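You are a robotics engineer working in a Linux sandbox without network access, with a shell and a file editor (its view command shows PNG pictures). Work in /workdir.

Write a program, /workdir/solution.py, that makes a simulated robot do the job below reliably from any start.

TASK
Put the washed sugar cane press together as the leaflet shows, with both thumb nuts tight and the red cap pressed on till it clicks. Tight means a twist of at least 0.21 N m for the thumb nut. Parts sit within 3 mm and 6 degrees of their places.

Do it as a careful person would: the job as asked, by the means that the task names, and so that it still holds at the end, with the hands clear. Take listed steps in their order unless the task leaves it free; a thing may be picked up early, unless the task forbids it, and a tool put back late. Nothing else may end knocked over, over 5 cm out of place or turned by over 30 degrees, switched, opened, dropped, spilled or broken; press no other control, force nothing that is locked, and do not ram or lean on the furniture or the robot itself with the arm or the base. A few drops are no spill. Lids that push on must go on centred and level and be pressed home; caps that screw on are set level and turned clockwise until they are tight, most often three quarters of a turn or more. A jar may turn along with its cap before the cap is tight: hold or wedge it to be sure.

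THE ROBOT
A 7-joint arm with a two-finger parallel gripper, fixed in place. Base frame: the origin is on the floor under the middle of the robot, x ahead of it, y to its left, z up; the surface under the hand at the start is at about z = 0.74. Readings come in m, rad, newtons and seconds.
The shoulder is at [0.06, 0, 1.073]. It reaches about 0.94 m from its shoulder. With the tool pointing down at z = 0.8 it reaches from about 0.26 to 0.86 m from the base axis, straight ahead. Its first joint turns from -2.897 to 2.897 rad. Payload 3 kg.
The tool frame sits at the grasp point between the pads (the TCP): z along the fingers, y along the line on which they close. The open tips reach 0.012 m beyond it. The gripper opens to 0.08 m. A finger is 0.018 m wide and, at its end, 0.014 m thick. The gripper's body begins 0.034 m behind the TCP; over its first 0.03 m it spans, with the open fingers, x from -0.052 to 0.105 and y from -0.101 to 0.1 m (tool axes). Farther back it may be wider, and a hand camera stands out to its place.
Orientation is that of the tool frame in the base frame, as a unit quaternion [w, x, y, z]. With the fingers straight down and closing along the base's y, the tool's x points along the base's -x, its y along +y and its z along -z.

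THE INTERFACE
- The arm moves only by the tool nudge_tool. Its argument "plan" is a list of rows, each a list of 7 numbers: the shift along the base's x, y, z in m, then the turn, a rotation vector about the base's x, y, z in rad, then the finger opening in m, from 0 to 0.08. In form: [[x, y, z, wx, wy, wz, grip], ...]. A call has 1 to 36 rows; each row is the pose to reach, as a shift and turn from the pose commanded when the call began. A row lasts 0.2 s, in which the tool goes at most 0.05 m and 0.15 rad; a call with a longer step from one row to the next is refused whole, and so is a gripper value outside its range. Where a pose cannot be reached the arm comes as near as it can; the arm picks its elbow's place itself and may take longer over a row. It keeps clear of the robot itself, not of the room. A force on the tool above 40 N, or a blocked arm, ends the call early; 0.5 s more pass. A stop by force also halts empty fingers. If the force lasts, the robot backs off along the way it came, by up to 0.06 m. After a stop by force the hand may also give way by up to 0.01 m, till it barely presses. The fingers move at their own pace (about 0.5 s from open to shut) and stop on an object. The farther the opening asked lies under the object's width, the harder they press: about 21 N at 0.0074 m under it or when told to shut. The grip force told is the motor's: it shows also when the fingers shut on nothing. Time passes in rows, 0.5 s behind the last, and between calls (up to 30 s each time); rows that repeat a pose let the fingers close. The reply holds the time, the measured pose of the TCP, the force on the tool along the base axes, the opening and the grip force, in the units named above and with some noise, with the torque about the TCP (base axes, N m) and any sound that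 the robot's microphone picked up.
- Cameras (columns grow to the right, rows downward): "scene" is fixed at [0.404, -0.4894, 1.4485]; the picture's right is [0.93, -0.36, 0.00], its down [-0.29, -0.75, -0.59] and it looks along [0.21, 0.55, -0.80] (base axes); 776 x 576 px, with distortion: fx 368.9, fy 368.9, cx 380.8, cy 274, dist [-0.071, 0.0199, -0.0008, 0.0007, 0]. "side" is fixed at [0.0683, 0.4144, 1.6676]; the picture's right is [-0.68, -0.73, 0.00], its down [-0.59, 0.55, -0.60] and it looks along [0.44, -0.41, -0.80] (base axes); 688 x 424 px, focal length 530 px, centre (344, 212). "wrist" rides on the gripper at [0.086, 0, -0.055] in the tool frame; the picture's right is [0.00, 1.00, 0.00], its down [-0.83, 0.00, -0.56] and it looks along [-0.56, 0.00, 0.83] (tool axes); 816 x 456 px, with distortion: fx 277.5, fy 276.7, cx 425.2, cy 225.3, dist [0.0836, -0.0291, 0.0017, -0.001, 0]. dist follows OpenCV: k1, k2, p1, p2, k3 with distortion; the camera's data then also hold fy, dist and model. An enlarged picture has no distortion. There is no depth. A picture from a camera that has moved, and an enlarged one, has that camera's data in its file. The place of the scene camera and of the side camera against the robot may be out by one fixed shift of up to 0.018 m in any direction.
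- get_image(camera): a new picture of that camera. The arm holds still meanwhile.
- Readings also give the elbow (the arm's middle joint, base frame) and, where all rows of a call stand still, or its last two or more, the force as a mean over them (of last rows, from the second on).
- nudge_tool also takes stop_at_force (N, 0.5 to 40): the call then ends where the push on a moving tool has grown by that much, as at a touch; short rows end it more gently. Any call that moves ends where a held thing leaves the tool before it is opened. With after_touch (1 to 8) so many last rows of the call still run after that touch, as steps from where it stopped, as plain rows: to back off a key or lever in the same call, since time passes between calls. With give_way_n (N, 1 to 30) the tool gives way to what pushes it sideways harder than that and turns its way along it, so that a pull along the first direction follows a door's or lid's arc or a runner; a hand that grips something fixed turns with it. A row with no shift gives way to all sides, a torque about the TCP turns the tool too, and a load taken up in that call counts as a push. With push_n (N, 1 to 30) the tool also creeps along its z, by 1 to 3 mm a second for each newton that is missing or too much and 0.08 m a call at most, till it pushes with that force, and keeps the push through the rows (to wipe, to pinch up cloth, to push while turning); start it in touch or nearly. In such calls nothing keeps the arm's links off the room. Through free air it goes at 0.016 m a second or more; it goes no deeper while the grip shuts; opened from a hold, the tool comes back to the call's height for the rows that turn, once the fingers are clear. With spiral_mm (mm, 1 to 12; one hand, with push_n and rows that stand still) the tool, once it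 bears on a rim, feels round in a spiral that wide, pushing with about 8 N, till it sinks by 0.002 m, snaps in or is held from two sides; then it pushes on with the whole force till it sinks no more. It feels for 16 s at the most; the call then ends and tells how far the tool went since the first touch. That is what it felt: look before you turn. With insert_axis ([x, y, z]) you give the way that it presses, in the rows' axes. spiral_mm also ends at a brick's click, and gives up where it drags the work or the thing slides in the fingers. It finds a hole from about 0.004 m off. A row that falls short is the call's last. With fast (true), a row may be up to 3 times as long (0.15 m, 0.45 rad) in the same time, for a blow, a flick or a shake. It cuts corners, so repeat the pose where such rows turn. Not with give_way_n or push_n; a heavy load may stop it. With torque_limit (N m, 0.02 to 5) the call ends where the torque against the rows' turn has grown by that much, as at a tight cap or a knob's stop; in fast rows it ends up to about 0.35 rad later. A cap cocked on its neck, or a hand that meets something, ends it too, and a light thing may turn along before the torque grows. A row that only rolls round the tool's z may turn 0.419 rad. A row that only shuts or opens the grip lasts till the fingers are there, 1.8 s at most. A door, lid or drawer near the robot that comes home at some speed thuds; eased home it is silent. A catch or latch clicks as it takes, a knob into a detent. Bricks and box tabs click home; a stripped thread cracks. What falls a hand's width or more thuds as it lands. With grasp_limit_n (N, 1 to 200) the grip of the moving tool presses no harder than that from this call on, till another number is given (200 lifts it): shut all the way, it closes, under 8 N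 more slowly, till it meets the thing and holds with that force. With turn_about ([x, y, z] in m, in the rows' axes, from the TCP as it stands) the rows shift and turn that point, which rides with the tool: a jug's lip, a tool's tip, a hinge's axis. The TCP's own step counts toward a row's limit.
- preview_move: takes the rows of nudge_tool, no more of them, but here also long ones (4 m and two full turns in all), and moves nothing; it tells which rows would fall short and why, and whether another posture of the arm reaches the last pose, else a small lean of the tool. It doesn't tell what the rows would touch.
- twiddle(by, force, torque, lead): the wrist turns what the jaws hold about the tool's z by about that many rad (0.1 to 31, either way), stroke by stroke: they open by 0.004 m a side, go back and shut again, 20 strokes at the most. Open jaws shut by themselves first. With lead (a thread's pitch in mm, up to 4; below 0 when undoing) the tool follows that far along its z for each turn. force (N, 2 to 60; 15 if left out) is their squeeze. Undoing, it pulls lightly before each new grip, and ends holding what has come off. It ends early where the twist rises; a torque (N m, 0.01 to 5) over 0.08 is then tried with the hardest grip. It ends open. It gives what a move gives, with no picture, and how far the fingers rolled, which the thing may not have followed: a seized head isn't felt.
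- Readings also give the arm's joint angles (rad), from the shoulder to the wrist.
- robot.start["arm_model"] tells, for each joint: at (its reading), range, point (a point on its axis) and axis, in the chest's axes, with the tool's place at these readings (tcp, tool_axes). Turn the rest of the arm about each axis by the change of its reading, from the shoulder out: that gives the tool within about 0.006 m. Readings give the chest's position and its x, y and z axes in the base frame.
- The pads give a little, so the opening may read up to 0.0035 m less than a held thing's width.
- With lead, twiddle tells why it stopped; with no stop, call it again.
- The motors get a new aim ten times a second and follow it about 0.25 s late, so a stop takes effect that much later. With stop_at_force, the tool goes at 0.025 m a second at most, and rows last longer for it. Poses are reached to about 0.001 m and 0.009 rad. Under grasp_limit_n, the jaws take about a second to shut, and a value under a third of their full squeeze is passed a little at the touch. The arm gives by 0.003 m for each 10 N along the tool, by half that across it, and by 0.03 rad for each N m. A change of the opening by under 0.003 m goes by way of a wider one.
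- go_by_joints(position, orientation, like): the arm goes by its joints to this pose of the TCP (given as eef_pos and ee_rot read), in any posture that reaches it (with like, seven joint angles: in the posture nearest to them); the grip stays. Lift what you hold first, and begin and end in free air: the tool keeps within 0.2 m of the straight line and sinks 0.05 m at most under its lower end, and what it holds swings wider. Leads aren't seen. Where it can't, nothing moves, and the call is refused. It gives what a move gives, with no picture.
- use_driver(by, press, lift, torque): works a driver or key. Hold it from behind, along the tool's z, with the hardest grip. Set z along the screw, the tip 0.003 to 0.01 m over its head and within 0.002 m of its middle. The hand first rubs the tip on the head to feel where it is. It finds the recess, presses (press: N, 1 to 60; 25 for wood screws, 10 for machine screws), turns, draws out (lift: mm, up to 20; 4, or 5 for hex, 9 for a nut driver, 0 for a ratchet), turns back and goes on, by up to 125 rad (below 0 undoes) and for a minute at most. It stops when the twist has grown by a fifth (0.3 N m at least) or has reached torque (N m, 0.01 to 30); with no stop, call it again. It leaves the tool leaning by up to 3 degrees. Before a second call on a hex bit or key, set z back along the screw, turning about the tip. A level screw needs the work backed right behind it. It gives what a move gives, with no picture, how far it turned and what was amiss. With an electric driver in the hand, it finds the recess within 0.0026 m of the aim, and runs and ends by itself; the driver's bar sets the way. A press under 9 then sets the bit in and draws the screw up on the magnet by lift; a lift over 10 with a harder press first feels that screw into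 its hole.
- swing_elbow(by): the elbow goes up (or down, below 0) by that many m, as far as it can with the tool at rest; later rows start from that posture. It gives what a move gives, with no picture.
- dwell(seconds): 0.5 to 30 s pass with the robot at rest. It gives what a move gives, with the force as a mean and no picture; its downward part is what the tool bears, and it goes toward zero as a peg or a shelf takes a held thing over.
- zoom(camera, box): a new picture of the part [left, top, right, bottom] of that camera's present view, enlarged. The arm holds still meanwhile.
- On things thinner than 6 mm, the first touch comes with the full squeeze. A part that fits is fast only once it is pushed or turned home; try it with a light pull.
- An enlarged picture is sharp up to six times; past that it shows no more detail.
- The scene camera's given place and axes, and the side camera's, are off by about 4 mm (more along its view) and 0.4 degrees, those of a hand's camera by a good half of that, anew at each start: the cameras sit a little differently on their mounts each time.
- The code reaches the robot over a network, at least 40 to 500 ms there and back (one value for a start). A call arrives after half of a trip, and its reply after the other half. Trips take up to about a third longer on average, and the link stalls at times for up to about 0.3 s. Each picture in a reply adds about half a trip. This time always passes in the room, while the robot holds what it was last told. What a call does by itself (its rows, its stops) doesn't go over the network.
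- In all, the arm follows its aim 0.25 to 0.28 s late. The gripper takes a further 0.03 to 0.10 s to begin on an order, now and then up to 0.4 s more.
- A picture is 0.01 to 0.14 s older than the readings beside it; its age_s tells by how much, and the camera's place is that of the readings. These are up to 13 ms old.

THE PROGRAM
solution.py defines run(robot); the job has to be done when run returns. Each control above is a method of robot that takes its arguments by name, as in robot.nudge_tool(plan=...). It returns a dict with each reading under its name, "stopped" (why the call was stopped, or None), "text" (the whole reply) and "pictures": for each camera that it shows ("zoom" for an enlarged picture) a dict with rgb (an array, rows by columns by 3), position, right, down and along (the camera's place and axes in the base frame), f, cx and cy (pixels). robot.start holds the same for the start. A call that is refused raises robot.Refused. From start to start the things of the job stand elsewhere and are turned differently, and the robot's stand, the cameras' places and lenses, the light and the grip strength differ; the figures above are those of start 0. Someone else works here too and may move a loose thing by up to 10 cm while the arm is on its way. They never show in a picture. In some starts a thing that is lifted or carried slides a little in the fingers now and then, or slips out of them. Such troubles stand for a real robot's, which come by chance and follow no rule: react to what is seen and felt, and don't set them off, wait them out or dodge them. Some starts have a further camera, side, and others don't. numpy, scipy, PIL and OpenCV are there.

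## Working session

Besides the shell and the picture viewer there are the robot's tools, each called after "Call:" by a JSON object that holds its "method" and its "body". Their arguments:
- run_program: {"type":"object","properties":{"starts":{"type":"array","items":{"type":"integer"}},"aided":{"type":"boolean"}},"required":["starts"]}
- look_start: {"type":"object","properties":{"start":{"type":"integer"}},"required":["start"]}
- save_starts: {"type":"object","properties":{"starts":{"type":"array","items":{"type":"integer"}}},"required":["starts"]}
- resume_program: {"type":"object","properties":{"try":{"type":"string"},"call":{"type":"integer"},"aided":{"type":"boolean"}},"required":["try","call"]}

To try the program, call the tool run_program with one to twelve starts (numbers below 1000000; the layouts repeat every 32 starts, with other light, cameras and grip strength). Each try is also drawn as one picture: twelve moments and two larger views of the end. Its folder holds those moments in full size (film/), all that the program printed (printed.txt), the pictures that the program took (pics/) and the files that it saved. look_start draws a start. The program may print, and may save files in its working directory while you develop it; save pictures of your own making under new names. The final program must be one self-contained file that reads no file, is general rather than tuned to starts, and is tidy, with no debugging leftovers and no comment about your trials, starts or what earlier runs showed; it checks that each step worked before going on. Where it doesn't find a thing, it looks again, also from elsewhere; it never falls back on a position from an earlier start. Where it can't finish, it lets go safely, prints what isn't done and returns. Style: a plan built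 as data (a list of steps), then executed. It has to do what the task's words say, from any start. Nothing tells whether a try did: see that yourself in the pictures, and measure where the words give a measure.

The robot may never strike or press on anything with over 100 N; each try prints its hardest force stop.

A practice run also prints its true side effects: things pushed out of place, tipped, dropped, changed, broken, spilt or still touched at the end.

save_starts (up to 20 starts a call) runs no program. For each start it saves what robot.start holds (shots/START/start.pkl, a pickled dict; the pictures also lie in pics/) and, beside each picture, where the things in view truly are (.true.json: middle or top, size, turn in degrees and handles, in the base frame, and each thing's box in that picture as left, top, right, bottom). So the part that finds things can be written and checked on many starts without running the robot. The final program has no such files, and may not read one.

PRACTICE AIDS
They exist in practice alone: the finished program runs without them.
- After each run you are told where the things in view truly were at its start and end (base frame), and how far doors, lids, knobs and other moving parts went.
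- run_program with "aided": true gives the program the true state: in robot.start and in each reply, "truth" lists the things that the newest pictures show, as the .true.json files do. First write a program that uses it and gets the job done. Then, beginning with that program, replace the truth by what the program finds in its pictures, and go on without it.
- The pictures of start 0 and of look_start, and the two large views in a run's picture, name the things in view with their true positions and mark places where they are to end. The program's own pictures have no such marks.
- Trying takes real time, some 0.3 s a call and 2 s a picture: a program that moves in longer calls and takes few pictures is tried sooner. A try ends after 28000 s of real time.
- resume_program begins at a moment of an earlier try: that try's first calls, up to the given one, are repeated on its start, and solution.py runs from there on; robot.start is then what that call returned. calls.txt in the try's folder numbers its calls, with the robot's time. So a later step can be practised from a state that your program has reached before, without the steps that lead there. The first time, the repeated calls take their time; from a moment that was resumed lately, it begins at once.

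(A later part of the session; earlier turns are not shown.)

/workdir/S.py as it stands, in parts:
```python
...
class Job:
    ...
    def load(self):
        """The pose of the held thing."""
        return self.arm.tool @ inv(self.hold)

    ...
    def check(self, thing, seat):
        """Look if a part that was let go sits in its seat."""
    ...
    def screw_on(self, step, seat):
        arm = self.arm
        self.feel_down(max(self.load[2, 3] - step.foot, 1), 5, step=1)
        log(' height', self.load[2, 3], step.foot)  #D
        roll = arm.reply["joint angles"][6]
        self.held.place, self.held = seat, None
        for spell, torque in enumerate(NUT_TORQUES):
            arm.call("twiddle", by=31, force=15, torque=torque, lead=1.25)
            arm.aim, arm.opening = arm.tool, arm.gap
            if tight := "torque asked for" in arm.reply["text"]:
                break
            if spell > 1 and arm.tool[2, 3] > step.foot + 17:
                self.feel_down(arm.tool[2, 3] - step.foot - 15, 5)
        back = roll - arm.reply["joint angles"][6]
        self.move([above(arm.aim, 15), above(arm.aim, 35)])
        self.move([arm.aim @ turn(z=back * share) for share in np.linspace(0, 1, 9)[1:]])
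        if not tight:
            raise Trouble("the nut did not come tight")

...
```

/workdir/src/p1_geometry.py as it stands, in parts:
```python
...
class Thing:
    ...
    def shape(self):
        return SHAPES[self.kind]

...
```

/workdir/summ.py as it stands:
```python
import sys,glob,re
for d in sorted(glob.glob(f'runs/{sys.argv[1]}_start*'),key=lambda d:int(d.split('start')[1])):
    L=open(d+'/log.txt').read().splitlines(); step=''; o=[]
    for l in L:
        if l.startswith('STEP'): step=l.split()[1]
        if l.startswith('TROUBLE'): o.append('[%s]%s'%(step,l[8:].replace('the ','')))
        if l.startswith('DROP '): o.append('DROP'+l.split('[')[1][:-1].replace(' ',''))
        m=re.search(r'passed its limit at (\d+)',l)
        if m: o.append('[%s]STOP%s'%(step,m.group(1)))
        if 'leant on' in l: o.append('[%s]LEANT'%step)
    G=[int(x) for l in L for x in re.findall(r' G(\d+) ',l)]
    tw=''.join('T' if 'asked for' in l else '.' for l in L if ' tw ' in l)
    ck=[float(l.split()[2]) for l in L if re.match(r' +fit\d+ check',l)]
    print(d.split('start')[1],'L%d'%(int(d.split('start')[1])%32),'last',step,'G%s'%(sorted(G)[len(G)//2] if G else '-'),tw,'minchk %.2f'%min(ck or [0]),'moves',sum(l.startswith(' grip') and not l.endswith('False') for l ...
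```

Call:
{"method": "run_program", "body": {"starts": [68,70,72,77,75,64,65,66,74,76,78,79]}}

```text
start 68: the program ran to its end; ended at 1425 s after 526 calls; force stops 0; side effects: none; picture: runs/018_start68/film.png
truly, at the start (base frame, m): juice strainer middle [0.585, 0.14, 0.751], turned 20.0 degrees; bronze bushing middle [0.779, 0.194, 0.751], turned 24.0 degrees; bronze bushing middle [0.686, 0.162, 0.751], turned -83.0 degrees; bronze bushing middle [0.665, 0.36, 0.751], turned 14.0 degrees; short roller middle [0.273, 0.289, 0.793], turned -20.0 degrees; short roller middle [0.598, 0.46, 0.793], turned 171.0 degrees; long roller middle [0.36, 0.267, 0.802], turned 29.0 degrees; top plate middle [0.326, 0.423, 0.746], turned -53.0 degrees; gear middle [0.604, -0.031, 0.747], turned 104.0 degrees; gear middle [0.727, -0.11, 0.747], turned -154.0 degrees; gear middle [0.776, 0.083, 0.747], turned 93.0 degrees; crank middle [0.18, 0.413, 0.771], turned -3.0 degrees; thumb nut middle [0.495, 0.157, 0.746], turned -159.0 degrees; thumb nut middle [0.42, 0.22, 0.746], turned -68.0 degrees; crank cap middle [0.903, 0.092, 0.748], turned 51.0 degrees
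truly, at the end (base frame, m): juice strainer middle [0.503, 0.262, 0.792], turned -51.0 degrees; bronze bushing middle [0.589, 0.297, 0.793], turned 119.0 degrees; bronze bushing middle [0.538, 0.348, 0.793], turned -84.0 degrees; bronze bushing middle [0.541, 0.3, 0.793], turned -77.0 degrees; short roller middle [0.589, 0.297, 0.839], turned -38.0 degrees; short roller middle [0.538, 0.348, 0.839], turned -172.0 degrees; long roller middle [0.541, 0.3, 0.848], turned 75.0 degrees; top plate middle [0.552, 0.311, 0.867], turned -45.0 degrees; gear middle [0.538, 0.348, 0.88], turned 126.0 degrees; gear middle [0.589, 0.297, 0.88], turned -37.0 degrees; gear middle [0.541, 0.3, 0.88], turned 16.0 degrees; crank middle [0.529, 0.253, 0.916], turned -104.0 degrees; thumb nut middle [0.614, 0.249, 0.879], turned 157.0 degrees; thumb nut middle [0.489, 0.374, 0.879], turned -73.0 degrees; crank cap middle [0.541, 0.3, 0.91], turned 110.0 degrees; leaflet middle [0.802, 0.474, 0.873], turned -45.0 degrees
gear: the gear slipped out of the fingers
gear: the fingers did not close on the gear
gear: the gear did not go in
gear: the gear slipped out of the fingers
The press is put together.

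start 70: the program ran to its end; ended at 1481 s after 502 calls; force stops 0; side effects: none; picture: runs/018_start70/film.png
truly, at the start (base frame, m): juice strainer middle [0.526, -0.1, 0.751], turned -82.0 degrees; bronze bushing middle [0.626, -0.044, 0.751], turned -174.0 degrees; bronze bushing middle [0.623, -0.143, 0.751], turned -99.0 degrees; bronze bushing middle [0.718, -0.234, 0.751], turned -66.0 degrees; short roller middle [0.48, 0.076, 0.793], turned 65.0 degrees; short roller middle [0.728, 0.311, 0.793], turned -133.0 degrees; long roller middle [0.724, 0.527, 0.802], turned 27.0 degrees; top plate middle [0.515, 0.453, 0.746], turned -117.0 degrees; gear middle [0.516, -0.307, 0.747], turned 103.0 degrees; gear middle [0.823, -0.255, 0.747], turned 174.0 degrees; gear middle [0.695, -0.097, 0.747], turned -158.0 degrees; crank middle [0.398, 0.337, 0.771], turned 96.0 degrees; thumb nut middle [0.421, 0.229, 0.746], turned -38.0 degrees; thumb nut middle [0.454, -0.011, 0.746], turned -110.0 degrees; crank cap middle [0.542, -0.186, 0.748], turned 133.0 degrees
truly, at the end (base frame, m): juice strainer middle [0.54, 0.13, 0.792], turned -113.0 degrees; bronze bushing middle [0.594, 0.13, 0.793], turned 149.0 degrees; bronze bushing middle [0.626, 0.166, 0.793], turned -72.0 degrees; bronze bushing middle [0.626, 0.093, 0.793], turned 14.0 degrees; short roller middle [0.626, 0.166, 0.839], turned 108.0 degrees; short roller middle [0.626, 0.093, 0.839], turned -170.0 degrees; long roller middle [0.594, 0.13, 0.849], turned 31.0 degrees; top plate middle [0.61, 0.129, 0.867], turned -90.0 degrees; gear middle [0.626, 0.166, 0.88], turned 171.0 degrees; gear middle [0.626, 0.093, 0.88], turned -171.0 degrees; gear middle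 [0.595, 0.13, 0.88], turned 151.0 degrees; crank middle [0.553, 0.106, 0.916], turned -149.0 degrees; thumb nut middle [0.61, 0.042, 0.879], turned 47.0 degrees; thumb nut middle [0.61, 0.218, 0.879], turned -1.0 degrees; crank cap middle [0.595, 0.13, 0.91], turned -137.0 degrees; leaflet middle [0.899, 0.235, 0.873], turned -91.0 degrees
plate: the plate slipped out of the fingers
gear: the gear slipped out of the fingers
gear: the gear did not go in
The press is put together.

start 72: the program ran to its end; ended at 3759 s after 495 calls; force stops 2, the hardest at 40 N; side effects: none; picture: runs/018_start72/film.png
truly, at the start (base frame, m): juice strainer middle [0.773, -0.465, 0.751], turned 169.0 degrees; bronze bushing middle [0.467, -0.158, 0.751], turned 103.0 degrees; bronze bushing middle [0.579, -0.346, 0.751], turned -162.0 degrees; bronze bushing middle [0.484, -0.328, 0.751], turned 143.0 degrees; short roller middle [0.772, 0.01, 0.793], turned 52.0 degrees; short roller middle [0.82, 0.15, 0.793], turned -122.0 degrees; long roller middle [0.427, 0.178, 0.802], turned -53.0 degrees; top plate middle [0.556, 0.244, 0.746], turned -78.0 degrees; gear middle [0.682, -0.311, 0.747], turned 15.0 degrees; gear middle [0.498, -0.444, 0.747], turned -99.0 degrees; gear middle [0.756, -0.114, 0.747], turned -7.0 degrees; crank middle [0.489, -0.073, 0.771], turned -174.0 degrees; thumb nut middle [0.607, -0.271, 0.746], turned 144.0 degrees; thumb nut middle [0.628, -0.625, 0.746], turned -4.0 degrees; crank cap middle [0.516, -0.136, 0.748], turned -124.0 degrees
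truly, at the end (base frame, m): juice strainer middle [0.59, -0.121, 0.792], turned 158.0 degrees; bronze bushing middle [0.644, -0.12, 0.793], turned 163.0 degrees; bronze bushing middle [0.676, -0.084, 0.793], turned -103.0 degrees; bronze bushing middle [0.677, -0.156, 0.793], turned -116.0 degrees; short roller middle [0.676, -0.084, 0.839], turned 72.0 degrees; short roller middle [0.677, -0.156, 0.839], turned -132.0 degrees; long roller middle [0.644, -0.12, 0.848], turned -44.0 degrees; top plate middle [0.66, -0.12, 0.867], turned -90.0 degrees; gear middle [0.682, -0.311, 0.747], turned 15.0 degrees; gear middle [0.498, -0.444, 0.747], turned -99.0 degrees; gear middle [0.756, -0.114, 0.747], turned -7.0 degrees; crank middle [0.489, -0.073, 0.771], turned -174.0 degrees; thumb nut middle [0.66, -0.032, 0.879], turned -161.0 degrees; thumb nut middle [0.66, -0.208, 0.879], turned 133.0 degrees; crank cap middle [0.516, -0.136, 0.748], turned -124.0 degrees; leaflet middle [0.933, -0.132, 0.873], turned -94.0 degrees
strainer: the fingers did not close on the strainer
nut: the nut slipped out of the fingers
nut: the nut did not come tight
nut: the nut did not come tight
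nut: the nut did not come tight
nut: the nut did not come tight
nut: the nut did not come tight
nut: the nut did not come tight
Giving up: the nut could not be fitted. Not done: nut, gear, gear, gear, crank, cap.

start 77: the program ran to its end; ended at 1396 s after 440 calls; force stops 0; side effects: none; picture: runs/018_start77/film.png
truly, at the start (base frame, m): juice strainer middle [0.356, -0.382, 0.751], turned 43.0 degrees; bronze bushing middle [0.413, -0.129, 0.751], turned 156.0 degrees; bronze bushing middle [0.422, -0.348, 0.751], turned -20.0 degrees; bronze bushing middle [0.369, -0.04, 0.751], turned 153.0 degrees; short roller middle [0.656, 0.073, 0.793], turned -118.0 degrees; short roller middle [0.428, 0.17, 0.793], turned 101.0 degrees; long roller middle [0.638, -0.002, 0.802], turned -30.0 degrees; top plate middle [0.335, 0.122, 0.746], turned -82.0 degrees; gear middle [0.801, -0.291, 0.747], turned -28.0 degrees; gear middle [0.492, -0.231, 0.747], turned 161.0 degrees; gear middle [0.706, -0.236, 0.747], turned -46.0 degrees; crank middle [0.43, 0.377, 0.771], turned -24.0 degrees; thumb nut middle [0.583, -0.204, 0.746], turned -23.0 degrees; thumb nut middle [0.682, -0.125, 0.746], turned 22.0 degrees; crank cap middle [0.443, -0.072, 0.748], turned 159.0 degrees
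truly, at the end (base frame, m): juice strainer middle [0.489, -0.02, 0.792], turned 54.0 degrees; bronze bushing middle [0.544, -0.02, 0.793], turned -152.0 degrees; bronze bushing middle [0.577, 0.016, 0.793], turned -49.0 degrees; bronze bushing middle [0.576, -0.056, 0.793], turned -131.0 degrees; short roller middle [0.577, 0.016, 0.84], turned -64.0 degrees; short roller middle [0.576, -0.056, 0.839], turned 107.0 degrees; long roller middle [0.544, -0.02, 0.849], turned 35.0 degrees; top plate middle [0.56, -0.02, 0.867], turned -90.0 degrees; gear middle [0.576, -0.056, 0.88], turned -67.0 degrees; gear middle [0.544, -0.02, 0.88], turned 161.0 degrees; gear middle [0.578, 0.016, 0.88], turned 2.0 degrees; crank middle [0.503, -0.043, 0.918], turned -150.0 degrees; thumb nut middle [0.56, -0.108, 0.879], turned -154.0 degrees; thumb nut middle [0.56, 0.068, 0.879], turned 29.0 degrees; crank cap middle [0.443, -0.072, 0.748], turned 159.0 degrees; paper cup carton middle [0.89, -0.47, 0.825], turned -93.0 degrees
cap: the hand finds no way to grip the cap
cap: the hand finds no way to grip the cap
cap: the hand finds no way to grip the cap
cap: the hand finds no way to grip the cap
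cap: the hand finds no way to grip the cap
cap: the hand finds no way to grip the cap
cap: the hand finds no way to grip the cap
Giving up: the cap could not be fitted. Not done: cap.

start 75: the program ran to its end; ended at 1398 s after 483 calls; force stops 0; side effects: none; picture: runs/018_start75/film.png
truly, at the start (base frame, m): juice strainer middle [0.714, 0.233, 0.751], turned -39.0 degrees; bronze bushing middle [0.327, 0.159, 0.751], turned -72.0 degrees; bronze bushing middle [0.624, 0.27, 0.751], turned 164.0 degrees; bronze bushing middle [0.558, 0.26, 0.751], turned -44.0 degrees; short roller middle [0.213, 0.362, 0.793], turned 55.0 degrees; short roller middle [0.316, 0.522, 0.764], turned -166.0 degrees; long roller middle [0.225, 0.732, 0.802], turned -138.0 degrees; top plate middle [0.494, 0.464, 0.746], turned 145.0 degrees; gear middle [0.554, 0.175, 0.747], turned 41.0 degrees; gear middle [0.734, 0.061, 0.747], turned -36.0 degrees; gear middle [0.507, 0.032, 0.747], turned 157.0 degrees; crank middle [0.113, 0.521, 0.771], turned 106.0 degrees; thumb nut middle [0.244, 0.233, 0.746], turned -109.0 degrees; thumb nut middle [0.451, 0.125, 0.746], turned 107.0 degrees; crank cap middle [0.636, 0.102, 0.748], turned -88.0 degrees; roller holder middle [0.209, 0.63, 0.75], turned -47.0 degrees
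truly, at the end (base frame, m): juice strainer middle [0.361, 0.333, 0.792], turned -51.0 degrees; bronze bushing middle [0.447, 0.368, 0.793], turned 40.0 degrees; bronze bushing middle [0.396, 0.419, 0.793], turned -166.0 degrees; bronze bushing middle [0.398, 0.37, 0.793], turned -79.0 degrees; short roller middle [0.395, 0.419, 0.839], turned 25.0 degrees; short roller middle [0.446, 0.369, 0.839], turned 132.0 degrees; long roller middle [0.398, 0.37, 0.849], turned -107.0 degrees; top plate middle [0.409, 0.382, 0.867], turned -45.0 degrees; gear middle [0.398, 0.37, 0.88], turned 127.0 degrees; gear middle [0.446, 0.369, 0.88], turned 66.0 degrees; gear middle [0.395, 0.419, 0.88], turned -162.0 degrees; crank middle [0.385, 0.324, 0.916], turned -106.0 degrees; thumb nut middle [0.472, 0.32, 0.879], turned -15.0 degrees; thumb nut middle [0.348, 0.444, 0.879], turned 142.0 degrees; crank cap middle [0.398, 0.37, 0.91], turned -99.0 degrees; leaflet middle [0.561, 0.645, 0.873], turned -45.0 degrees
plate: the hand finds no way to grip the plate
gear: the gear did not go in
crank: the crank does not sit in its place
The press is put together.

start 64: the program ran to its end; ended at 1008 s after 342 calls; force stops 0; side effects: none; picture: runs/018_start64/film.png
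truly, at the start (base frame, m): juice strainer middle [0.532, -0.345, 0.751], turned -131.0 degrees; bronze bushing middle [0.7, 0.006, 0.751], turned -61.0 degrees; bronze bushing middle [0.558, -0.431, 0.751], turned -84.0 degrees; bronze bushing middle [0.39, -0.034, 0.751], turned 98.0 degrees; short roller middle [0.385, 0.284, 0.793], turned -67.0 degrees; short roller middle [0.832, 0.341, 0.762], turned 70.0 degrees; long roller middle [0.731, 0.094, 0.802], turned -6.0 degrees; top plate middle [0.545, 0.226, 0.746], turned -85.0 degrees; gear middle [0.446, -0.219, 0.747], turned -126.0 degrees; gear middle [0.715, -0.128, 0.747], turned -83.0 degrees; gear middle [0.561, -0.206, 0.747], turned 155.0 degrees; crank middle [0.475, 0.212, 0.771], turned -87.0 degrees; thumb nut middle [0.395, 0.103, 0.746], turned 48.0 degrees; thumb nut middle [0.49, -0.075, 0.746], turned -147.0 degrees; crank cap middle [0.437, -0.351, 0.748], turned 73.0 degrees
truly, at the end (base frame, m): juice strainer middle [0.541, -0.02, 0.792], turned -140.0 degrees; bronze bushing middle [0.594, -0.02, 0.793], turned 30.0 degrees; bronze bushing middle [0.626, -0.056, 0.793], turned 24.0 degrees; bronze bushing middle [0.627, 0.017, 0.793], turned 11.0 degrees; short roller middle [0.627, 0.017, 0.839], turned -96.0 degrees; short roller middle [0.626, -0.056, 0.839], turned 37.0 degrees; long roller middle [0.594, -0.02, 0.849], turned 28.0 degrees; top plate middle [0.61, -0.02, 0.867], turned -90.0 degrees; gear middle [0.626, -0.056, 0.88], turned 158.0 degrees; gear middle [0.594, -0.02, 0.88], turned -152.0 degrees; gear middle [0.627, 0.017, 0.88], turned 141.0 degrees; crank middle [0.552, -0.043, 0.916], turned -152.0 degrees; thumb nut middle [0.61, 0.068, 0.879],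 turned -30.0 degrees; thumb nut middle [0.61, -0.108, 0.879], turned 174.0 degrees; crank cap middle [0.594, -0.02, 0.91], turned 103.0 degrees; leaflet middle [0.889, -0.099, 0.873], turned -85.0 degrees
The press is put together.

start 65: the program ran to its end; ended at 1048 s after 350 calls; force stops 1, the hardest at 40 N; side effects: none; picture: runs/018_start65/film.png
truly, at the start (base frame, m): juice strainer middle [0.666, -0.039, 0.751], turned -176.0 degrees; bronze bushing middle [0.803, 0.311, 0.751], turned 78.0 degrees; bronze bushing middle [0.503, 0.21, 0.751], turned -119.0 degrees; bronze bushing middle [0.355, 0.316, 0.751], turned 30.0 degrees; short roller middle [0.051, 0.625, 0.793], turned 124.0 degrees; short roller middle [0.293, 0.293, 0.793], turned 138.0 degrees; long roller middle [0.477, 0.556, 0.802], turned -146.0 degrees; top plate middle [0.103, 0.461, 0.746], turned 138.0 degrees; gear middle [0.558, 0.433, 0.747], turned 111.0 degrees; gear middle [0.654, 0.238, 0.747], turned 178.0 degrees; gear middle [0.569, 0.136, 0.747], turned 29.0 degrees; crank middle [0.225, 0.53, 0.771], turned 122.0 degrees; thumb nut middle [0.717, 0.097, 0.746], turned -60.0 degrees; thumb nut middle [0.424, 0.14, 0.746], turned -5.0 degrees; crank cap middle [0.479, 0.094, 0.748], turned -33.0 degrees; roller holder middle [0.29, 0.615, 0.75], turned -45.0 degrees
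truly, at the end (base frame, m): juice strainer middle [0.431, 0.332, 0.792], turned -175.0 degrees; bronze bushing middle [0.518, 0.368, 0.793], turned -165.0 degrees; bronze bushing middle [0.467, 0.419, 0.793], turned -97.0 degrees; bronze bushing middle [0.469, 0.371, 0.793], turned 79.0 degrees; short roller middle [0.517, 0.368, 0.839], turned 57.0 degrees; short roller middle [0.466, 0.419, 0.839], turned -177.0 degrees; long roller middle [0.469, 0.371, 0.849], turned -106.0 degrees; top plate middle [0.481, 0.381, 0.867], turned -45.0 degrees; gear middle [0.517, 0.368, 0.88], turned -126.0 degrees; gear middle [0.469, 0.371, 0.88], turned -166.0 degrees; gear middle [0.466, 0.419, 0.88], turned 66.0 degrees; crank middle [0.456, 0.324, 0.916], turned -106.0 degrees; thumb nut middle [0.543, 0.32, 0.879], turned -116.0 degrees; thumb nut middle [0.418, 0.444, 0.879], turned -121.0 degrees; crank cap middle [0.469, 0.371, 0.91], turned 57.0 degrees; leaflet middle [0.694, 0.571, 0.873], turned -43.0 degrees
plate: the plate slipped out of the fingers
The press is put together.

start 66: the program ran to its end; ended at 1033 s after 361 calls; force stops 0; side effects: none; picture: runs/018_start66/film.png
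truly, at the start (base frame, m): juice strainer middle [0.596, 0.09, 0.751], turned -123.0 degrees; bronze bushing middle [0.304, -0.045, 0.751], turned 116.0 degrees; bronze bushing middle [0.638, -0.012, 0.751], turned 152.0 degrees; bronze bushing middle [0.59, 0.157, 0.751], turned 83.0 degrees; short roller middle [0.661, 0.501, 0.793], turned -50.0 degrees; short roller middle [0.638, 0.375, 0.793], turned -103.0 degrees; long roller middle [0.371, 0.499, 0.802], turned -84.0 degrees; top plate middle [0.443, 0.469, 0.746], turned -90.0 degrees; gear middle [0.58, -0.116, 0.747], turned 143.0 degrees; gear middle [0.454, -0.17, 0.747], turned -30.0 degrees; gear middle [0.355, 0.121, 0.747], turned 40.0 degrees; crank middle [0.336, 0.33, 0.771], turned 170.0 degrees; thumb nut middle [0.524, 0.083, 0.746], turned -36.0 degrees; thumb nut middle [0.429, 0.03, 0.746], turned -122.0 degrees; crank cap middle [0.73, -0.116, 0.748], turned 53.0 degrees; leaflet middle [0.793, 0.141, 0.873], turned -86.0 degrees
truly, at the end (base frame, m): juice strainer middle [0.44, 0.23, 0.792], turned 117.0 degrees; bronze bushing middle [0.527, 0.194, 0.793], turned -163.0 degrees; bronze bushing middle [0.526, 0.266, 0.793], turned -170.0 degrees; bronze bushing middle [0.494, 0.23, 0.793], turned -46.0 degrees; short roller middle [0.527, 0.195, 0.839], turned -58.0 degrees; short roller middle [0.526, 0.267, 0.839], turned -137.0 degrees; long roller middle [0.494, 0.23, 0.849], turned -96.0 degrees; top plate middle [0.51, 0.23, 0.867], turned -90.0 degrees; gear middle [0.526, 0.267, 0.88], turned 157.0 degrees; gear middle [0.527, 0.195, 0.88], turned 56.0 degrees; gear middle [0.494, 0.23, 0.88], turned -42.0 degrees; crank middle [0.45, 0.21, 0.916], turned -155.0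 degrees; thumb nut middle [0.51, 0.142, 0.879], turned -115.0 degrees; thumb nut middle [0.51, 0.318, 0.879], turned -113.0 degrees; crank cap middle [0.494, 0.23, 0.91], turned 93.0 degrees; leaflet middle [0.793, 0.141, 0.873], turned -86.0 degrees
The press is put together.

start 74: the program ran to its end; ended at 987 s after 304 calls; force stops 0; side effects: none; picture: runs/018_start74/film.png
truly, at the start (base frame, m): juice strainer middle [0.452, 0.132, 0.751], turned 38.0 degrees; bronze bushing middle [0.723, 0.23, 0.751], turned 27.0 degrees; bronze bushing middle [0.631, -0.115, 0.751], turned -22.0 degrees; bronze bushing middle [0.541, -0.015, 0.751], turned 128.0 degrees; short roller middle [0.287, 0.308, 0.793], turned 3.0 degrees; short roller middle [0.424, 0.452, 0.762], turned 53.0 degrees; long roller middle [0.369, 0.249, 0.802], turned 2.0 degrees; top plate middle [0.188, 0.48, 0.746], turned -60.0 degrees; gear middle [0.662, 0.179, 0.747], turned 161.0 degrees; gear middle [0.808, -0.058, 0.747], turned 123.0 degrees; gear middle [0.708, 0.024, 0.747], turned -25.0 degrees; crank middle [0.159, 0.337, 0.771], turned -22.0 degrees; thumb nut middle [0.624, -0.028, 0.746], turned -144.0 degrees; thumb nut middle [0.608, 0.135, 0.746], turned 146.0 degrees; crank cap middle [0.643, 0.059, 0.748], turned -106.0 degrees
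truly, at the end (base frame, m): juice strainer middle [0.432, 0.262, 0.792], turned 18.0 degrees; bronze bushing middle [0.469, 0.3, 0.793], turned 49.0 degrees; bronze bushing middle [0.518, 0.298, 0.793], turned 98.0 degrees; bronze bushing middle [0.466, 0.348, 0.793], turned -160.0 degrees; short roller middle [0.466, 0.348, 0.839], turned 28.0 degrees; short roller middle [0.518, 0.298, 0.839], turned 167.0 degrees; long roller middle [0.469, 0.3, 0.848], turned 69.0 degrees; top plate middle [0.481, 0.311, 0.867], turned -45.0 degrees; gear middle [0.469, 0.3, 0.88], turned -177.0 degrees; gear middle [0.518, 0.298, 0.88], turned -139.0 degrees; gear middle [0.466, 0.348, 0.88], turned 81.0 degrees; crank middle [0.454, 0.255, 0.917], turned -109.0 degrees; thumb nut middle [0.543, 0.249, 0.879], turned -70.0 degrees; thumb nut middle [0.418, 0.374, 0.879], turned -168.0 degrees; crank cap middle [0.469, 0.3, 0.91], turned -86.0 degrees; leaflet middle [0.636, 0.548, 0.873], turned -52.0 degrees
The press is put together.

start 76: the program ran to its end; ended at 1074 s after 366 calls; force stops 0; side effects: none; picture: runs/018_start76/film.png
truly, at the start (base frame, m): juice strainer middle [0.578, 0.166, 0.751], turned -122.0 degrees; bronze bushing middle [0.651, 0.302, 0.751], turned 172.0 degrees; bronze bushing middle [0.479, 0.209, 0.751], turned -111.0 degrees; bronze bushing middle [0.347, 0.199, 0.751], turned 168.0 degrees; short roller middle [0.402, 0.719, 0.793], turned -126.0 degrees; short roller middle [0.256, 0.444, 0.793], turned -158.0 degrees; long roller middle [0.26, 0.793, 0.762], turned 147.0 degrees; top plate middle [0.133, 0.571, 0.746], turned -23.0 degrees; gear middle [0.734, 0.213, 0.747], turned 27.0 degrees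; gear middle [0.42, 0.149, 0.747], turned -8.0 degrees; gear middle [0.873, 0.111, 0.747], turned 82.0 degrees; crank middle [0.314, 0.32, 0.771], turned -103.0 degrees; thumb nut middle [0.607, 0.344, 0.746], turned 31.0 degrees; thumb nut middle [0.716, 0.085, 0.746], turned -42.0 degrees; crank cap middle [0.65, 0.193, 0.748], turned -58.0 degrees; leaflet middle [0.729, 0.513, 0.873], turned -34.0 degrees
truly, at the end (base frame, m): juice strainer middle [0.431, 0.332, 0.792], turned -162.0 degrees; bronze bushing middle [0.467, 0.419, 0.793], turned 164.0 degrees; bronze bushing middle [0.469, 0.371, 0.793], turned -98.0 degrees; bronze bushing middle [0.518, 0.368, 0.793], turned -126.0 degrees; short roller middle [0.518, 0.367, 0.839], turned -123.0 degrees; short roller middle [0.467, 0.418, 0.839], turned -145.0 degrees; long roller middle [0.469, 0.371, 0.849], turned -103.0 degrees; top plate middle [0.48, 0.381, 0.867], turned -45.0 degrees; gear middle [0.467, 0.418, 0.88], turned 96.0 degrees; gear middle [0.469, 0.371, 0.88], turned -45.0 degrees; gear middle [0.518, 0.367, 0.88], turned 174.0 degrees; crank middle [0.459, 0.324, 0.916], turned -102.0 degrees; thumb nut middle [0.543, 0.32, 0.879], turned -6.0 degrees; thumb nut middle [0.419, 0.444, 0.879], turned -67.0 degrees; crank cap middle [0.469, 0.371, 0.91], turned -87.0 degrees; leaflet middle [0.729, 0.513, 0.873], turned -34.0 degrees
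The press is put together.

start 78: the program ran to its end; ended at 1118 s after 384 calls; force stops 1, the hardest at 40 N; side effects: none; picture: runs/018_start78/film.png
truly, at the start (base frame, m): juice strainer middle [0.647, 0.493, 0.751], turned -4.0 degrees; bronze bushing middle [0.482, 0.217, 0.751], turned -32.0 degrees; bronze bushing middle [0.501, 0.312, 0.751], turned 48.0 degrees; bronze bushing middle [0.824, 0.183, 0.751], turned -126.0 degrees; short roller middle [0.57, 0.628, 0.793], turned -96.0 degrees; short roller middle [0.244, 0.454, 0.793], turned 103.0 degrees; long roller middle [0.344, 0.363, 0.802], turned -33.0 degrees; top plate middle [0.24, 0.666, 0.746], turned -45.0 degrees; gear middle [0.662, 0.209, 0.747], turned 98.0 degrees; gear middle [0.571, 0.278, 0.747], turned -16.0 degrees; gear middle [0.852, 0.321, 0.747], turned -73.0 degrees; crank middle [0.189, 0.562, 0.771], turned -63.0 degrees; thumb nut middle [0.631, 0.117, 0.746], turned 114.0 degrees; thumb nut middle [0.699, 0.436, 0.746], turned 109.0 degrees; crank cap middle [0.664, 0.347, 0.748], turned -133.0 degrees; roller holder middle [0.325, 0.721, 0.75], turned -45.0 degrees
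truly, at the end (base frame, m): juice strainer middle [0.467, 0.439, 0.792], turned 26.0 degrees; bronze bushing middle [0.502, 0.525, 0.793], turned 5.0 degrees; bronze bushing middle [0.504, 0.477, 0.793], turned 152.0 degrees; bronze bushing middle [0.553, 0.474, 0.793], turned -22.0 degrees; short roller middle [0.553, 0.474, 0.839], turned 142.0 degrees; short roller middle [0.502, 0.525, 0.839], turned 98.0 degrees; long roller middle [0.505, 0.477, 0.848], turned 14.0 degrees; top plate middle [0.516, 0.488, 0.867], turned -44.0 degrees; gear middle [0.502, 0.525, 0.88], turned 159.0 degrees; gear middle [0.505, 0.477, 0.88], turned 13.0 degrees; gear middle [0.552, 0.474, 0.88], turned -156.0 degrees; crank middle [0.492, 0.431, 0.916], turned -105.0 degrees; thumb nut middle [0.578, 0.426, 0.879], turned 77.0 degrees; thumb nut middle [0.454, 0.55, 0.879], turned 11.0 degrees; crank cap middle [0.505, 0.477, 0.91], turned -113.0 degrees; leaflet middle [0.677, 0.744, 0.873], turned -45.0 degrees
long roller: the arm was held up on its way (stopped in row 12: the force on the tool passed its limit at 40 N (the readings are from after the stop); the commanded pose is now the measured one)
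gear: the fingers did not close on the gear
The press is put together.

start 79: the program ran to its end; ended at 1071 s after 399 calls; force stops 0; side effects: none; picture: runs/018_start79/film.png
truly, at the start (base frame, m): juice strainer middle [0.556, -0.231, 0.751], turned 3.0 degrees; bronze bushing middle [0.728, -0.167, 0.751], turned 100.0 degrees; bronze bushing middle [0.571, -0.331, 0.751], turned -84.0 degrees; bronze bushing middle [0.62, -0.371, 0.751], turned 128.0 degrees; short roller middle [0.442, -0.014, 0.793], turned 24.0 degrees; short roller middle [0.824, 0.212, 0.762], turned 95.0 degrees; long roller middle [0.725, 0.036, 0.802], turned -2.0 degrees; top plate middle [0.566, 0.238, 0.746], turned -81.0 degrees; gear middle [0.51, -0.445, 0.747], turned 80.0 degrees; gear middle [0.742, -0.352, 0.747], turned 49.0 degrees; gear middle [0.43, -0.123, 0.747], turned -157.0 degrees; crank middle [0.451, 0.202, 0.771], turned 132.0 degrees; thumb nut middle [0.367, -0.21, 0.746], turned -179.0 degrees; thumb nut middle [0.558, -0.554, 0.746], turned -121.0 degrees; crank cap middle [0.369, -0.287, 0.748], turned 121.0 degrees
truly, at the end (base frame, m): juice strainer middle [0.54, -0.07, 0.792], turned -87.0 degrees; bronze bushing middle [0.594, -0.069, 0.793], turned 124.0 degrees; bronze bushing middle [0.627, -0.034, 0.793], turned 0.0 degrees; bronze bushing middle [0.626, -0.107, 0.793], turned -127.0 degrees; short roller middle [0.627, -0.034, 0.84], turned 57.0 degrees; short roller middle [0.626, -0.106, 0.839], turned -165.0 degrees; long roller middle [0.594, -0.069, 0.849], turned 35.0 degrees; top plate middle [0.61, -0.07, 0.867], turned -90.0 degrees; gear middle [0.626, -0.106, 0.88], turned -158.0 degrees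; gear middle [0.628, -0.034, 0.88], turned 123.0 degrees; gear middle [0.594, -0.069, 0.88], turned 161.0 degrees; crank middle [0.554, -0.095, 0.916], turned -147.0 degrees; thumb nut middle [0.61, 0.018, 0.879], turned 125.0 degrees; thumb nut middle [0.61, -0.158, 0.879], turned -134.0 degrees; crank cap middle [0.594, -0.069, 0.91], turned 32.0 degrees; leaflet middle [0.908, -0.149, 0.873], turned -93.0 degrees
gear: the fingers did not close on the gear
crank: the crank does not sit in its place
The press is put together.
```

```bash
cd /workdir
python3 summ.py 018
```

```text
64 L0 last 14 G33 ..T..T minchk 0.78 moves 4 |  | The press is put together.
65 L1 last 14 G42 ..T..T minchk 0.78 moves 2 | [7]plate slipped out of fingers; [8]STOP40 | The press is put together.
66 L2 last 14 G38 ..T..T minchk 0.83 moves 4 |  | The press is put together.
68 L4 last 14 G39 ..T..T minchk 0.78 moves 1 | [10]gear slipped out of fingers; [10]fingers did not close on gear; [10]gear did not go in; [10]gear slipped out of fingers | The press is put together.
70 L6 last 14 G40 ..T..T minchk 0.74 moves 2 | [7]plate slipped out of fingers; [12]gear slipped out of fingers; [12]gear did not go in | The press is put together.
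72 L8 last 9 G30 ..T.......................................... minchk 0.77 moves 3 | [0]fingers did not close on strainer; [9]nut slipped out of fingers; [9]STOP40; [9]STOP40; [9]nut did not come tight; [9]nut did not come tight; [9]nut did not come tight; [9]nut did not come tight; [9]nut did not come tight; [9]nut did not come tight | Giving up: the nut could not be fitted. Not done: nut, gear,
74 L10 last 14 G32 ..T..T minchk 0.75 moves 2 |  | The press is put together.
75 L11 last 14 G40 ..T..T minchk 0.77 moves 5 | [7]hand finds no way to grip plate; [10]gear did not go in; [13]crank does not sit in its place | The press is put together.
76 L12 last 14 G24 ..T...T minchk 0.75 moves 6 |  | The press is put together.
77 L13 last 14 G34 ....T..T minchk 0.74 moves 3 | [14]hand finds no way to grip cap; [14]hand finds no way to grip cap; [14]hand finds no way to grip cap; [14]hand finds no way to grip cap; [14]hand finds no way to grip cap; [14]hand finds no way to grip cap; [14]hand finds no way to grip cap | Giving up: the cap could not be fitted. Not done: cap.
78 L14 last 14 G34 ..T..T minchk 0.80 moves 3 | [6]STOP40; [6]arm was held up on its way (stopped in row 12: force on tool passed its limit at 40 N (readings are from after stop); commanded pose is now measured one); [6]STOP40; [12]fingers did not close on gear | The press is put together.
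79 L15 last 14 G37 ..T..T minchk 0.80 moves 2 | [10]fingers did not close on gear; [13]crank does not sit in its place | The press is put together.
```

```bash
cd /workdir && sed -n '/STEP 8/,$p' runs/018_start72/log.txt | grep -v "skew\| sw \|found" | grep -A12 "askew\|TROUBLE the nut slipped\| grip nut" | grep " tw \|height\|TROUBLE\|hunt\|hold\|grip\|limit" | head -48 | sed -E 's/by=31 force=15 //; s/lead=1.25 //; s/ q[-0-9.,]+//; s/fingers rolled/r/' | cut -c1-190
```

```text
 grip nut (607.0 -272.5 14.0 roll -63.4 lean 4.5,2.2) [0.0, 0.0, 14.0] 46 3.2 (591.0 -321.0 0.0 yaw 130.0 tilt 0.0)
 grip nut (607.4 -272.0 14.0 roll -63.5 lean 4.5,2.2) [0.0, 0.0, 14.0] 46 3.32 (591.0 -321.0 0.0 yaw 130.0 tilt 0.0)
  fit27 hold 0.91 d [0.29, 0.19, 0.52] rot [-0.0, 1.6, 0.0] 
 grip nut (591.7 -320.7 14.0 roll 90.9 lean -0.0,-0.0) [0.0, 0.0, 14.0] 46 1.1 False
 grip nut (591.5 -321.2 14.0 roll 90.9 lean -0.0,-0.0) [0.0, 0.0, 14.0] 46 1.09 False
  fit29 hold 0.91 d [-0.24, 0.18, 0.59] rot [-0.0, 1.1, 0.0] 
 height 140.46 133
   #198 t530 tw torqu=0.28 (660.3 -33.0 150.8 roll 223.3 lean 0.0,0.3) w42.5 F-0,-0,0.3 T0.02,0.02,0.03 r: 18.151 | strokes: 7
   #199 t591 tw torqu=0.28 (660.5 -33.2 147.5 roll 222.8 lean 0.6,-0.3) w42.7 F0,-0,-0.1 T0.02,-0.01,-0.02 r: 15.708 | strokes: 6
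 grip nut (628.3 -624.8 16.7 roll -2.2 lean -1.0,-25.0) [-0.81, 0.97, 16.72] 46 4.64 (491.4 -541.1 0.0 yaw 10.0 tilt 0.0)
 grip nut (627.8 -624.2 16.7 roll -2.2 lean -1.0,-25.0) [-0.81, 0.97, 16.72] 46 4.56 (491.4 -541.1 0.0 yaw 10.0 tilt 0.0)
  fit32 hold 0.83 d [1.75, 0.09, -0.75] rot [0.0, 0.5, 0.0] 
 grip nut (490.9 -541.2 14.0 roll 51.2 lean 0.0,0.0) [0.0, 0.0, 14.0] 46 1.14 False
 grip nut (491.1 -541.4 14.0 roll 51.2 lean 0.0,0.0) [0.0, 0.0, 14.0] 46 1.14 False
TROUBLE the nut slipped out of the fingers
  hunt1 nut 0.02 (661.7 -26.2 154.0 yaw 3.0 tilt 95.1) nut 0.01 (659.2 -11.0 160.3 yaw 7.5 tilt 96.1)
 grip nut (538.5 -543.8 14.0 roll 38.8 lean 0.0,-0.0) [0.0, 0.0, 14.0] 46 1.02 False
  fit34 hold 0.71 d [-1.55, 0.11, 0.92] rot [-0.0, -2.4, -0.0] 
 grip nut (660.3 -208.1 148.0 roll 19.5 lean 2.5,-1.1) [0.0, 0.0, 14.0] 46 4.37 False
 height 133.99 133
   #304 t1305 tw torqu=0.28 (660.7 -208.7 150.6 roll -131.3 lean 2.4,-1.1) w41.7 F0,1,0.4 T0.03,0.01,-0.01 r: 18.326 | strokes: 7
   #305 t1365 tw torqu=0.28 (660.5 -208.6 152.7 roll -131.6 lean 2.1,-0.8) w41.6 F1,-0,0.0 T-0.02,0.01,0.00 r: 15.708 | strokes: 6
   #306 t1426 tw torqu=0.28 (659.7 -209.7 153.9 roll -132.0 lean 1.6,-0.7) w41.6 F0,0,0.2 T0.00,-0.03,0.03 r: 15.708 | strokes: 6
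   #308 t1488 tw torqu=0.28 (660.2 -208.5 150.2 roll -133.2 lean 1.5,-0.9) w41.6 F1,-0,-0.2 T0.00,-0.03,0.01 r: 15.708 | strokes: 6
 grip nut (660.4 -209.2 147.5 roll 10.4 lean 1.6,-3.1) [0.0, 0.0, 14.0] 46 5.23 False
 height 133.51 133
   #346 t1823 tw torqu=0.28 (659.0 -208.7 153.3 roll -129.8 lean 1.5,-2.7) w42.4 F-0,0,-0.1 T-0.01,-0.01,-0.01 r: 18.151 | strokes: 7
   #347 t1884 tw torqu=0.28 (659.4 -209.4 154.7 roll -130.5 lean 2.1,-2.9) w41.6 F0,-0,0.0 T0.02,0.02,-0.03 r: 15.708 | strokes: 6
   #348 t1943 tw torqu=0.28 (659.8 -209.5 154.7 roll -130.8 lean 2.1,-3.0) w41.6 F0,1,0.7 T-0.01,0.00,-0.03 r: 15.708 | strokes: 6
   #350 t2006 tw torqu=0.28 (659.8 -209.2 154.0 roll -130.8 lean 1.5,-2.8) w41.6 F-0,-0,0.2 T-0.03,0.03,-0.02 r: 15.708 | strokes: 6
 grip nut (660.6 -209.0 147.7 roll 29.3 lean 1.3,0.4) [0.0, 0.0, 14.0] 46 4.46 False
 height 133.69 133
   #392 t2346 tw torqu=0.28 (660.5 -209.6 149.8 roll -131.3 lean 1.5,0.3) w42.8 F-0,-1,0.7 T0.00,0.00,-0.01 r: 18.5 | strokes: 7
   #393 t2406 tw torqu=0.28 (660.7 -210.0 151.4 roll -132.0 lean 1.3,0.6) w41.6 F0,0,-0.1 T-0.02,0.00,0.00 r: 15.708 | strokes: 6
   #394 t2466 tw torqu=0.28 (661.0 -209.0 151.3 roll -132.5 lean 0.9,0.5) w41.4 F0,0,1.0 T0.03,0.03,-0.04 r: 15.708 | strokes: 6
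   #396 t2527 tw torqu=0.28 (660.5 -208.3 148.5 roll -133.2 lean 0.8,0.4) w41.9 F-0,0,0.5 T0.00,-0.01,-0.03 r: 15.708 | strokes: 6
 grip nut (660.0 -209.1 147.6 roll 9.7 lean 2.1,-2.4) [0.0, 0.0, 14.0] 46 4.84 False
 height 133.5 133
   #435 t2861 tw torqu=0.28 (659.4 -209.5 153.6 roll -131.4 lean 2.1,-3.0) w41.9 F-1,-0,0.4 T0.01,0.01,0.01 r: 18.151 | strokes: 7
   #436 t2921 tw torqu=0.28 (659.2 -209.3 154.3 roll -131.5 lean 1.6,-3.2) w41.9 F0,0,0.3 T0.02,0.04,-0.01 r: 15.708 | strokes: 6
   #437 t2982 tw torqu=0.28 (659.9 -208.7 154.8 roll -131.7 lean 1.7,-3.0) w41.9 F0,0,0.5 T-0.05,0.03,0.02 r: 15.708 | strokes: 6
   #439 t3044 tw torqu=0.28 (660.2 -209.3 153.4 roll -132.0 lean 1.6,-3.1) w41.9 F0,1,0.2 T0.03,-0.02,0.00 r: 15.708 | strokes: 6
 grip nut (660.3 -208.3 147.9 roll 9.9 lean 1.8,-1.2) [0.0, 0.0, 14.0] 46 4.38 False
 height 133.93 133
   #480 t3382 tw torqu=0.28 (660.0 -209.3 151.8 roll -130.9 lean 1.5,-1.2) w41.4 F-1,-1,0.1 T0.01,-0.01,0.03 r: 18.151 | strokes: 7
   #481 t3442 tw torqu=0.28 (660.2 -208.5 152.7 roll -131.4 lean 1.0,-1.5) w41.4 F0,-1,-0.7 T0.02,-0.01,-0.01 r: 15.708 | strokes: 6
   #482 t3502 tw torqu=0.28 (659.5 -209.3 152.6 roll -131.6 lean 0.6,-1.4) w41.4 F0,0,0.2 T0.00,0.01,-0.04 r: 15.708 | strokes: 6
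   #484 t3564 tw torqu=0.28 (659.7 -209.5 149.8 roll -132.0 lean -0.1,-1.6) w41.5 F-0,0,-0.4 T-0.01,0.00,-0.02 r: 15.708 | strokes: 6
```

```bash
cd /workdir && sed -n '/fit34 hold/,/#304/p' runs/018_start72/log.txt | grep -v "skew\| sw \|found" | awk 'NR<24' | sed -E 's/by=31 force=15 //; s/lead=1.25 //; s/fingers rolled/r/' | cut -c1-330; grep "#200 " runs/018_start72/log.txt | cut -c1-250
```

```text
  fit34 hold 0.71 d [-1.55, 0.11, 0.92] rot [-0.0, -2.4, -0.0] 
   kept [0.0, 0.0, -0.24]
   #261 t788 nu 3 (663.2 -207.0 158.0 roll 18.8 lean 0.4,-0.1) w27.2 G30 F-0,-0,-0.1 T-0.01,0.03,0.02 q-0.6,0.3,-0.2 
   #262 t790 nu 2 (662.1 -207.7 159.1 roll 18.9 lean 0.4,-0.1) w27.2 G30 F1,1,-0.8 T0.01,0.00,-0.01 q-0.6,0.3,-0.2 
   #263 t791 nu 2 (662.1 -208.8 158.4 roll 19.0 lean 0.4,-0.1) w27.2 G30 F0,-1,0.2 T0.02,0.01,0.02 q-0.6,0.3,-0.2 
   #264 t794 nu 13 stop_=5 (661.6 -209.7 146.9 roll 19.1 lean 0.4,-0.1) w27.2 G30 F1,1,-0.4 T-0.03,-0.01,-0.03 q-0.6,0.3,-0.2 
 height 133.64 133
   #265 t857 tw torqu=0.28 (660.1 -208.5 145.5 roll -131.2 lean 0.1,-0.2) w42.5 F0,0,-1.4 T0.01,-0.01,-0.03 q0.1,-0.5,2.1 r: 18.326 | strokes: 7
   #266 t862 tw torqu=0.28 (660.0 -208.1 145.0 roll -111.9 lean 0.1,0.1) w42.5 F1,-0,0.1 T-0.06,0.02,-0.01 q0.1,-0.4,1.8 stopped: the force on the tool passed its limit at 40 N (the readings are from after the stop)
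   #267 t923 tw torqu=0.28 (659.6 -209.0 145.0 roll -132.3 lean 0.6,-0.0) w42.5 F0,-1,0.8 T0.01,0.01,-0.02 q0.1,-0.5,2.1 r: 16.057 | strokes: 6
   #268 t983 tw torqu=0.28 (659.8 -209.3 145.3 roll -132.5 lean -0.1,-0.2) w41.7 F-1,-1,0.5 T0.00,0.00,0.01 q0.1,-0.5,2.1 r: 15.708 | strokes: 6
   #269 t1035 tw torqu=0.25 (659.2 -210.1 145.2 roll -34.6 lean -0.1,-0.1) w41.7 F-0,1,-0.7 T0.03,0.02,0.01 q-0.1,-0.2,0.5 stopped: the force on the tool passed its limit at 40 N (the readings are from after the stop)
   #270 t1097 tw torqu=0.25 (660.3 -209.4 145.6 roll -125.0 lean -0.3,0.5) w42.7 F-0,-0,0.0 T-0.03,-0.02,0.03 q0.1,-0.5,2.0 r: 17.279 | strokes: 7
   #271 t1157 tw torqu=0.23 (660.6 -208.5 146.4 roll -125.3 lean 0.1,0.4) w41.8 F0,0,0.1 T-0.01,0.07,-0.02 q0.1,-0.5,2.0 r: 15.708 | strokes: 6
   #272 t1158 nu 2 (658.6 -208.3 181.0 roll -125.3 lean 0.2,0.3) w41.8 F1,-1,-0.2 T-0.02,0.00,0.03 q0.1,-0.5,2.0 
   #273 t1162 nu 16 (660.9 -207.8 181.8 roll -1.8 lean -0.0,0.2) w41.8 F0,0,0.2 T0.02,0.00,-0.02 q-0.2,-0.2,-0.0 
TROUBLE the nut did not come tight
   #276 t1165 nu 1 (659.8 -207.8 211.7 roll -2.0 lean -0.0,0.2) w41.8 F0,1,0.0 T0.00,0.01,0.02 q-0.2,-0.2,-0.0 
   #277 t1168 nu 13 (611.3 -83.9 300.3 roll -63.5 lean 1.7,0.9) w79.7 F-0,-0,-0.3 T0.03,0.01,-0.01 q0.0,-0.2,1.1 
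   #279 t1173 nu 18 (585.9 -132.1 302.2 roll 31.8 lean -0.9,1.6) w79.7 F-1,-0,0.6 T0.03,0.04,-0.02 q-0.0,-0.2,-0.5 
   #281 t1179 nu 18 (634.4 -157.5 301.3 roll 123.2 lean -1.6,-1.0) w79.7 F0,-1,0.3 T0.00,-0.01,0.03 q-0.1,-0.1,-2.1 
  hunt3 nut 0.80 (660.8 -207.6 134.0 yaw 0.3 tilt 2.7) nut 0.80 (660.7 -207.6 134.0 yaw 0.8 tilt 2.2)
   #283 t1191 nu 23 (529.0 -508.8 315.8 roll 47.2 lean -11.9,10.8) w79.7 F-1,-0,-0.5 T0.00,0.01,0.02 q-0.4,-0.5,-0.9 
   #200 t638 tw by=31 force=15 torqu=0.28 lead=1.25 (661.1 -32.9 146.7 roll 6.0 lean -0.0,0.2) w41.6 F0,-0,0.6 T-0.01,-0.03,0.00 q0.1,-0.2,-0.2 fingers rolled: 6.772 | strokes: 5 | stopped: the twist at the wrist rose to the torque asked for
```

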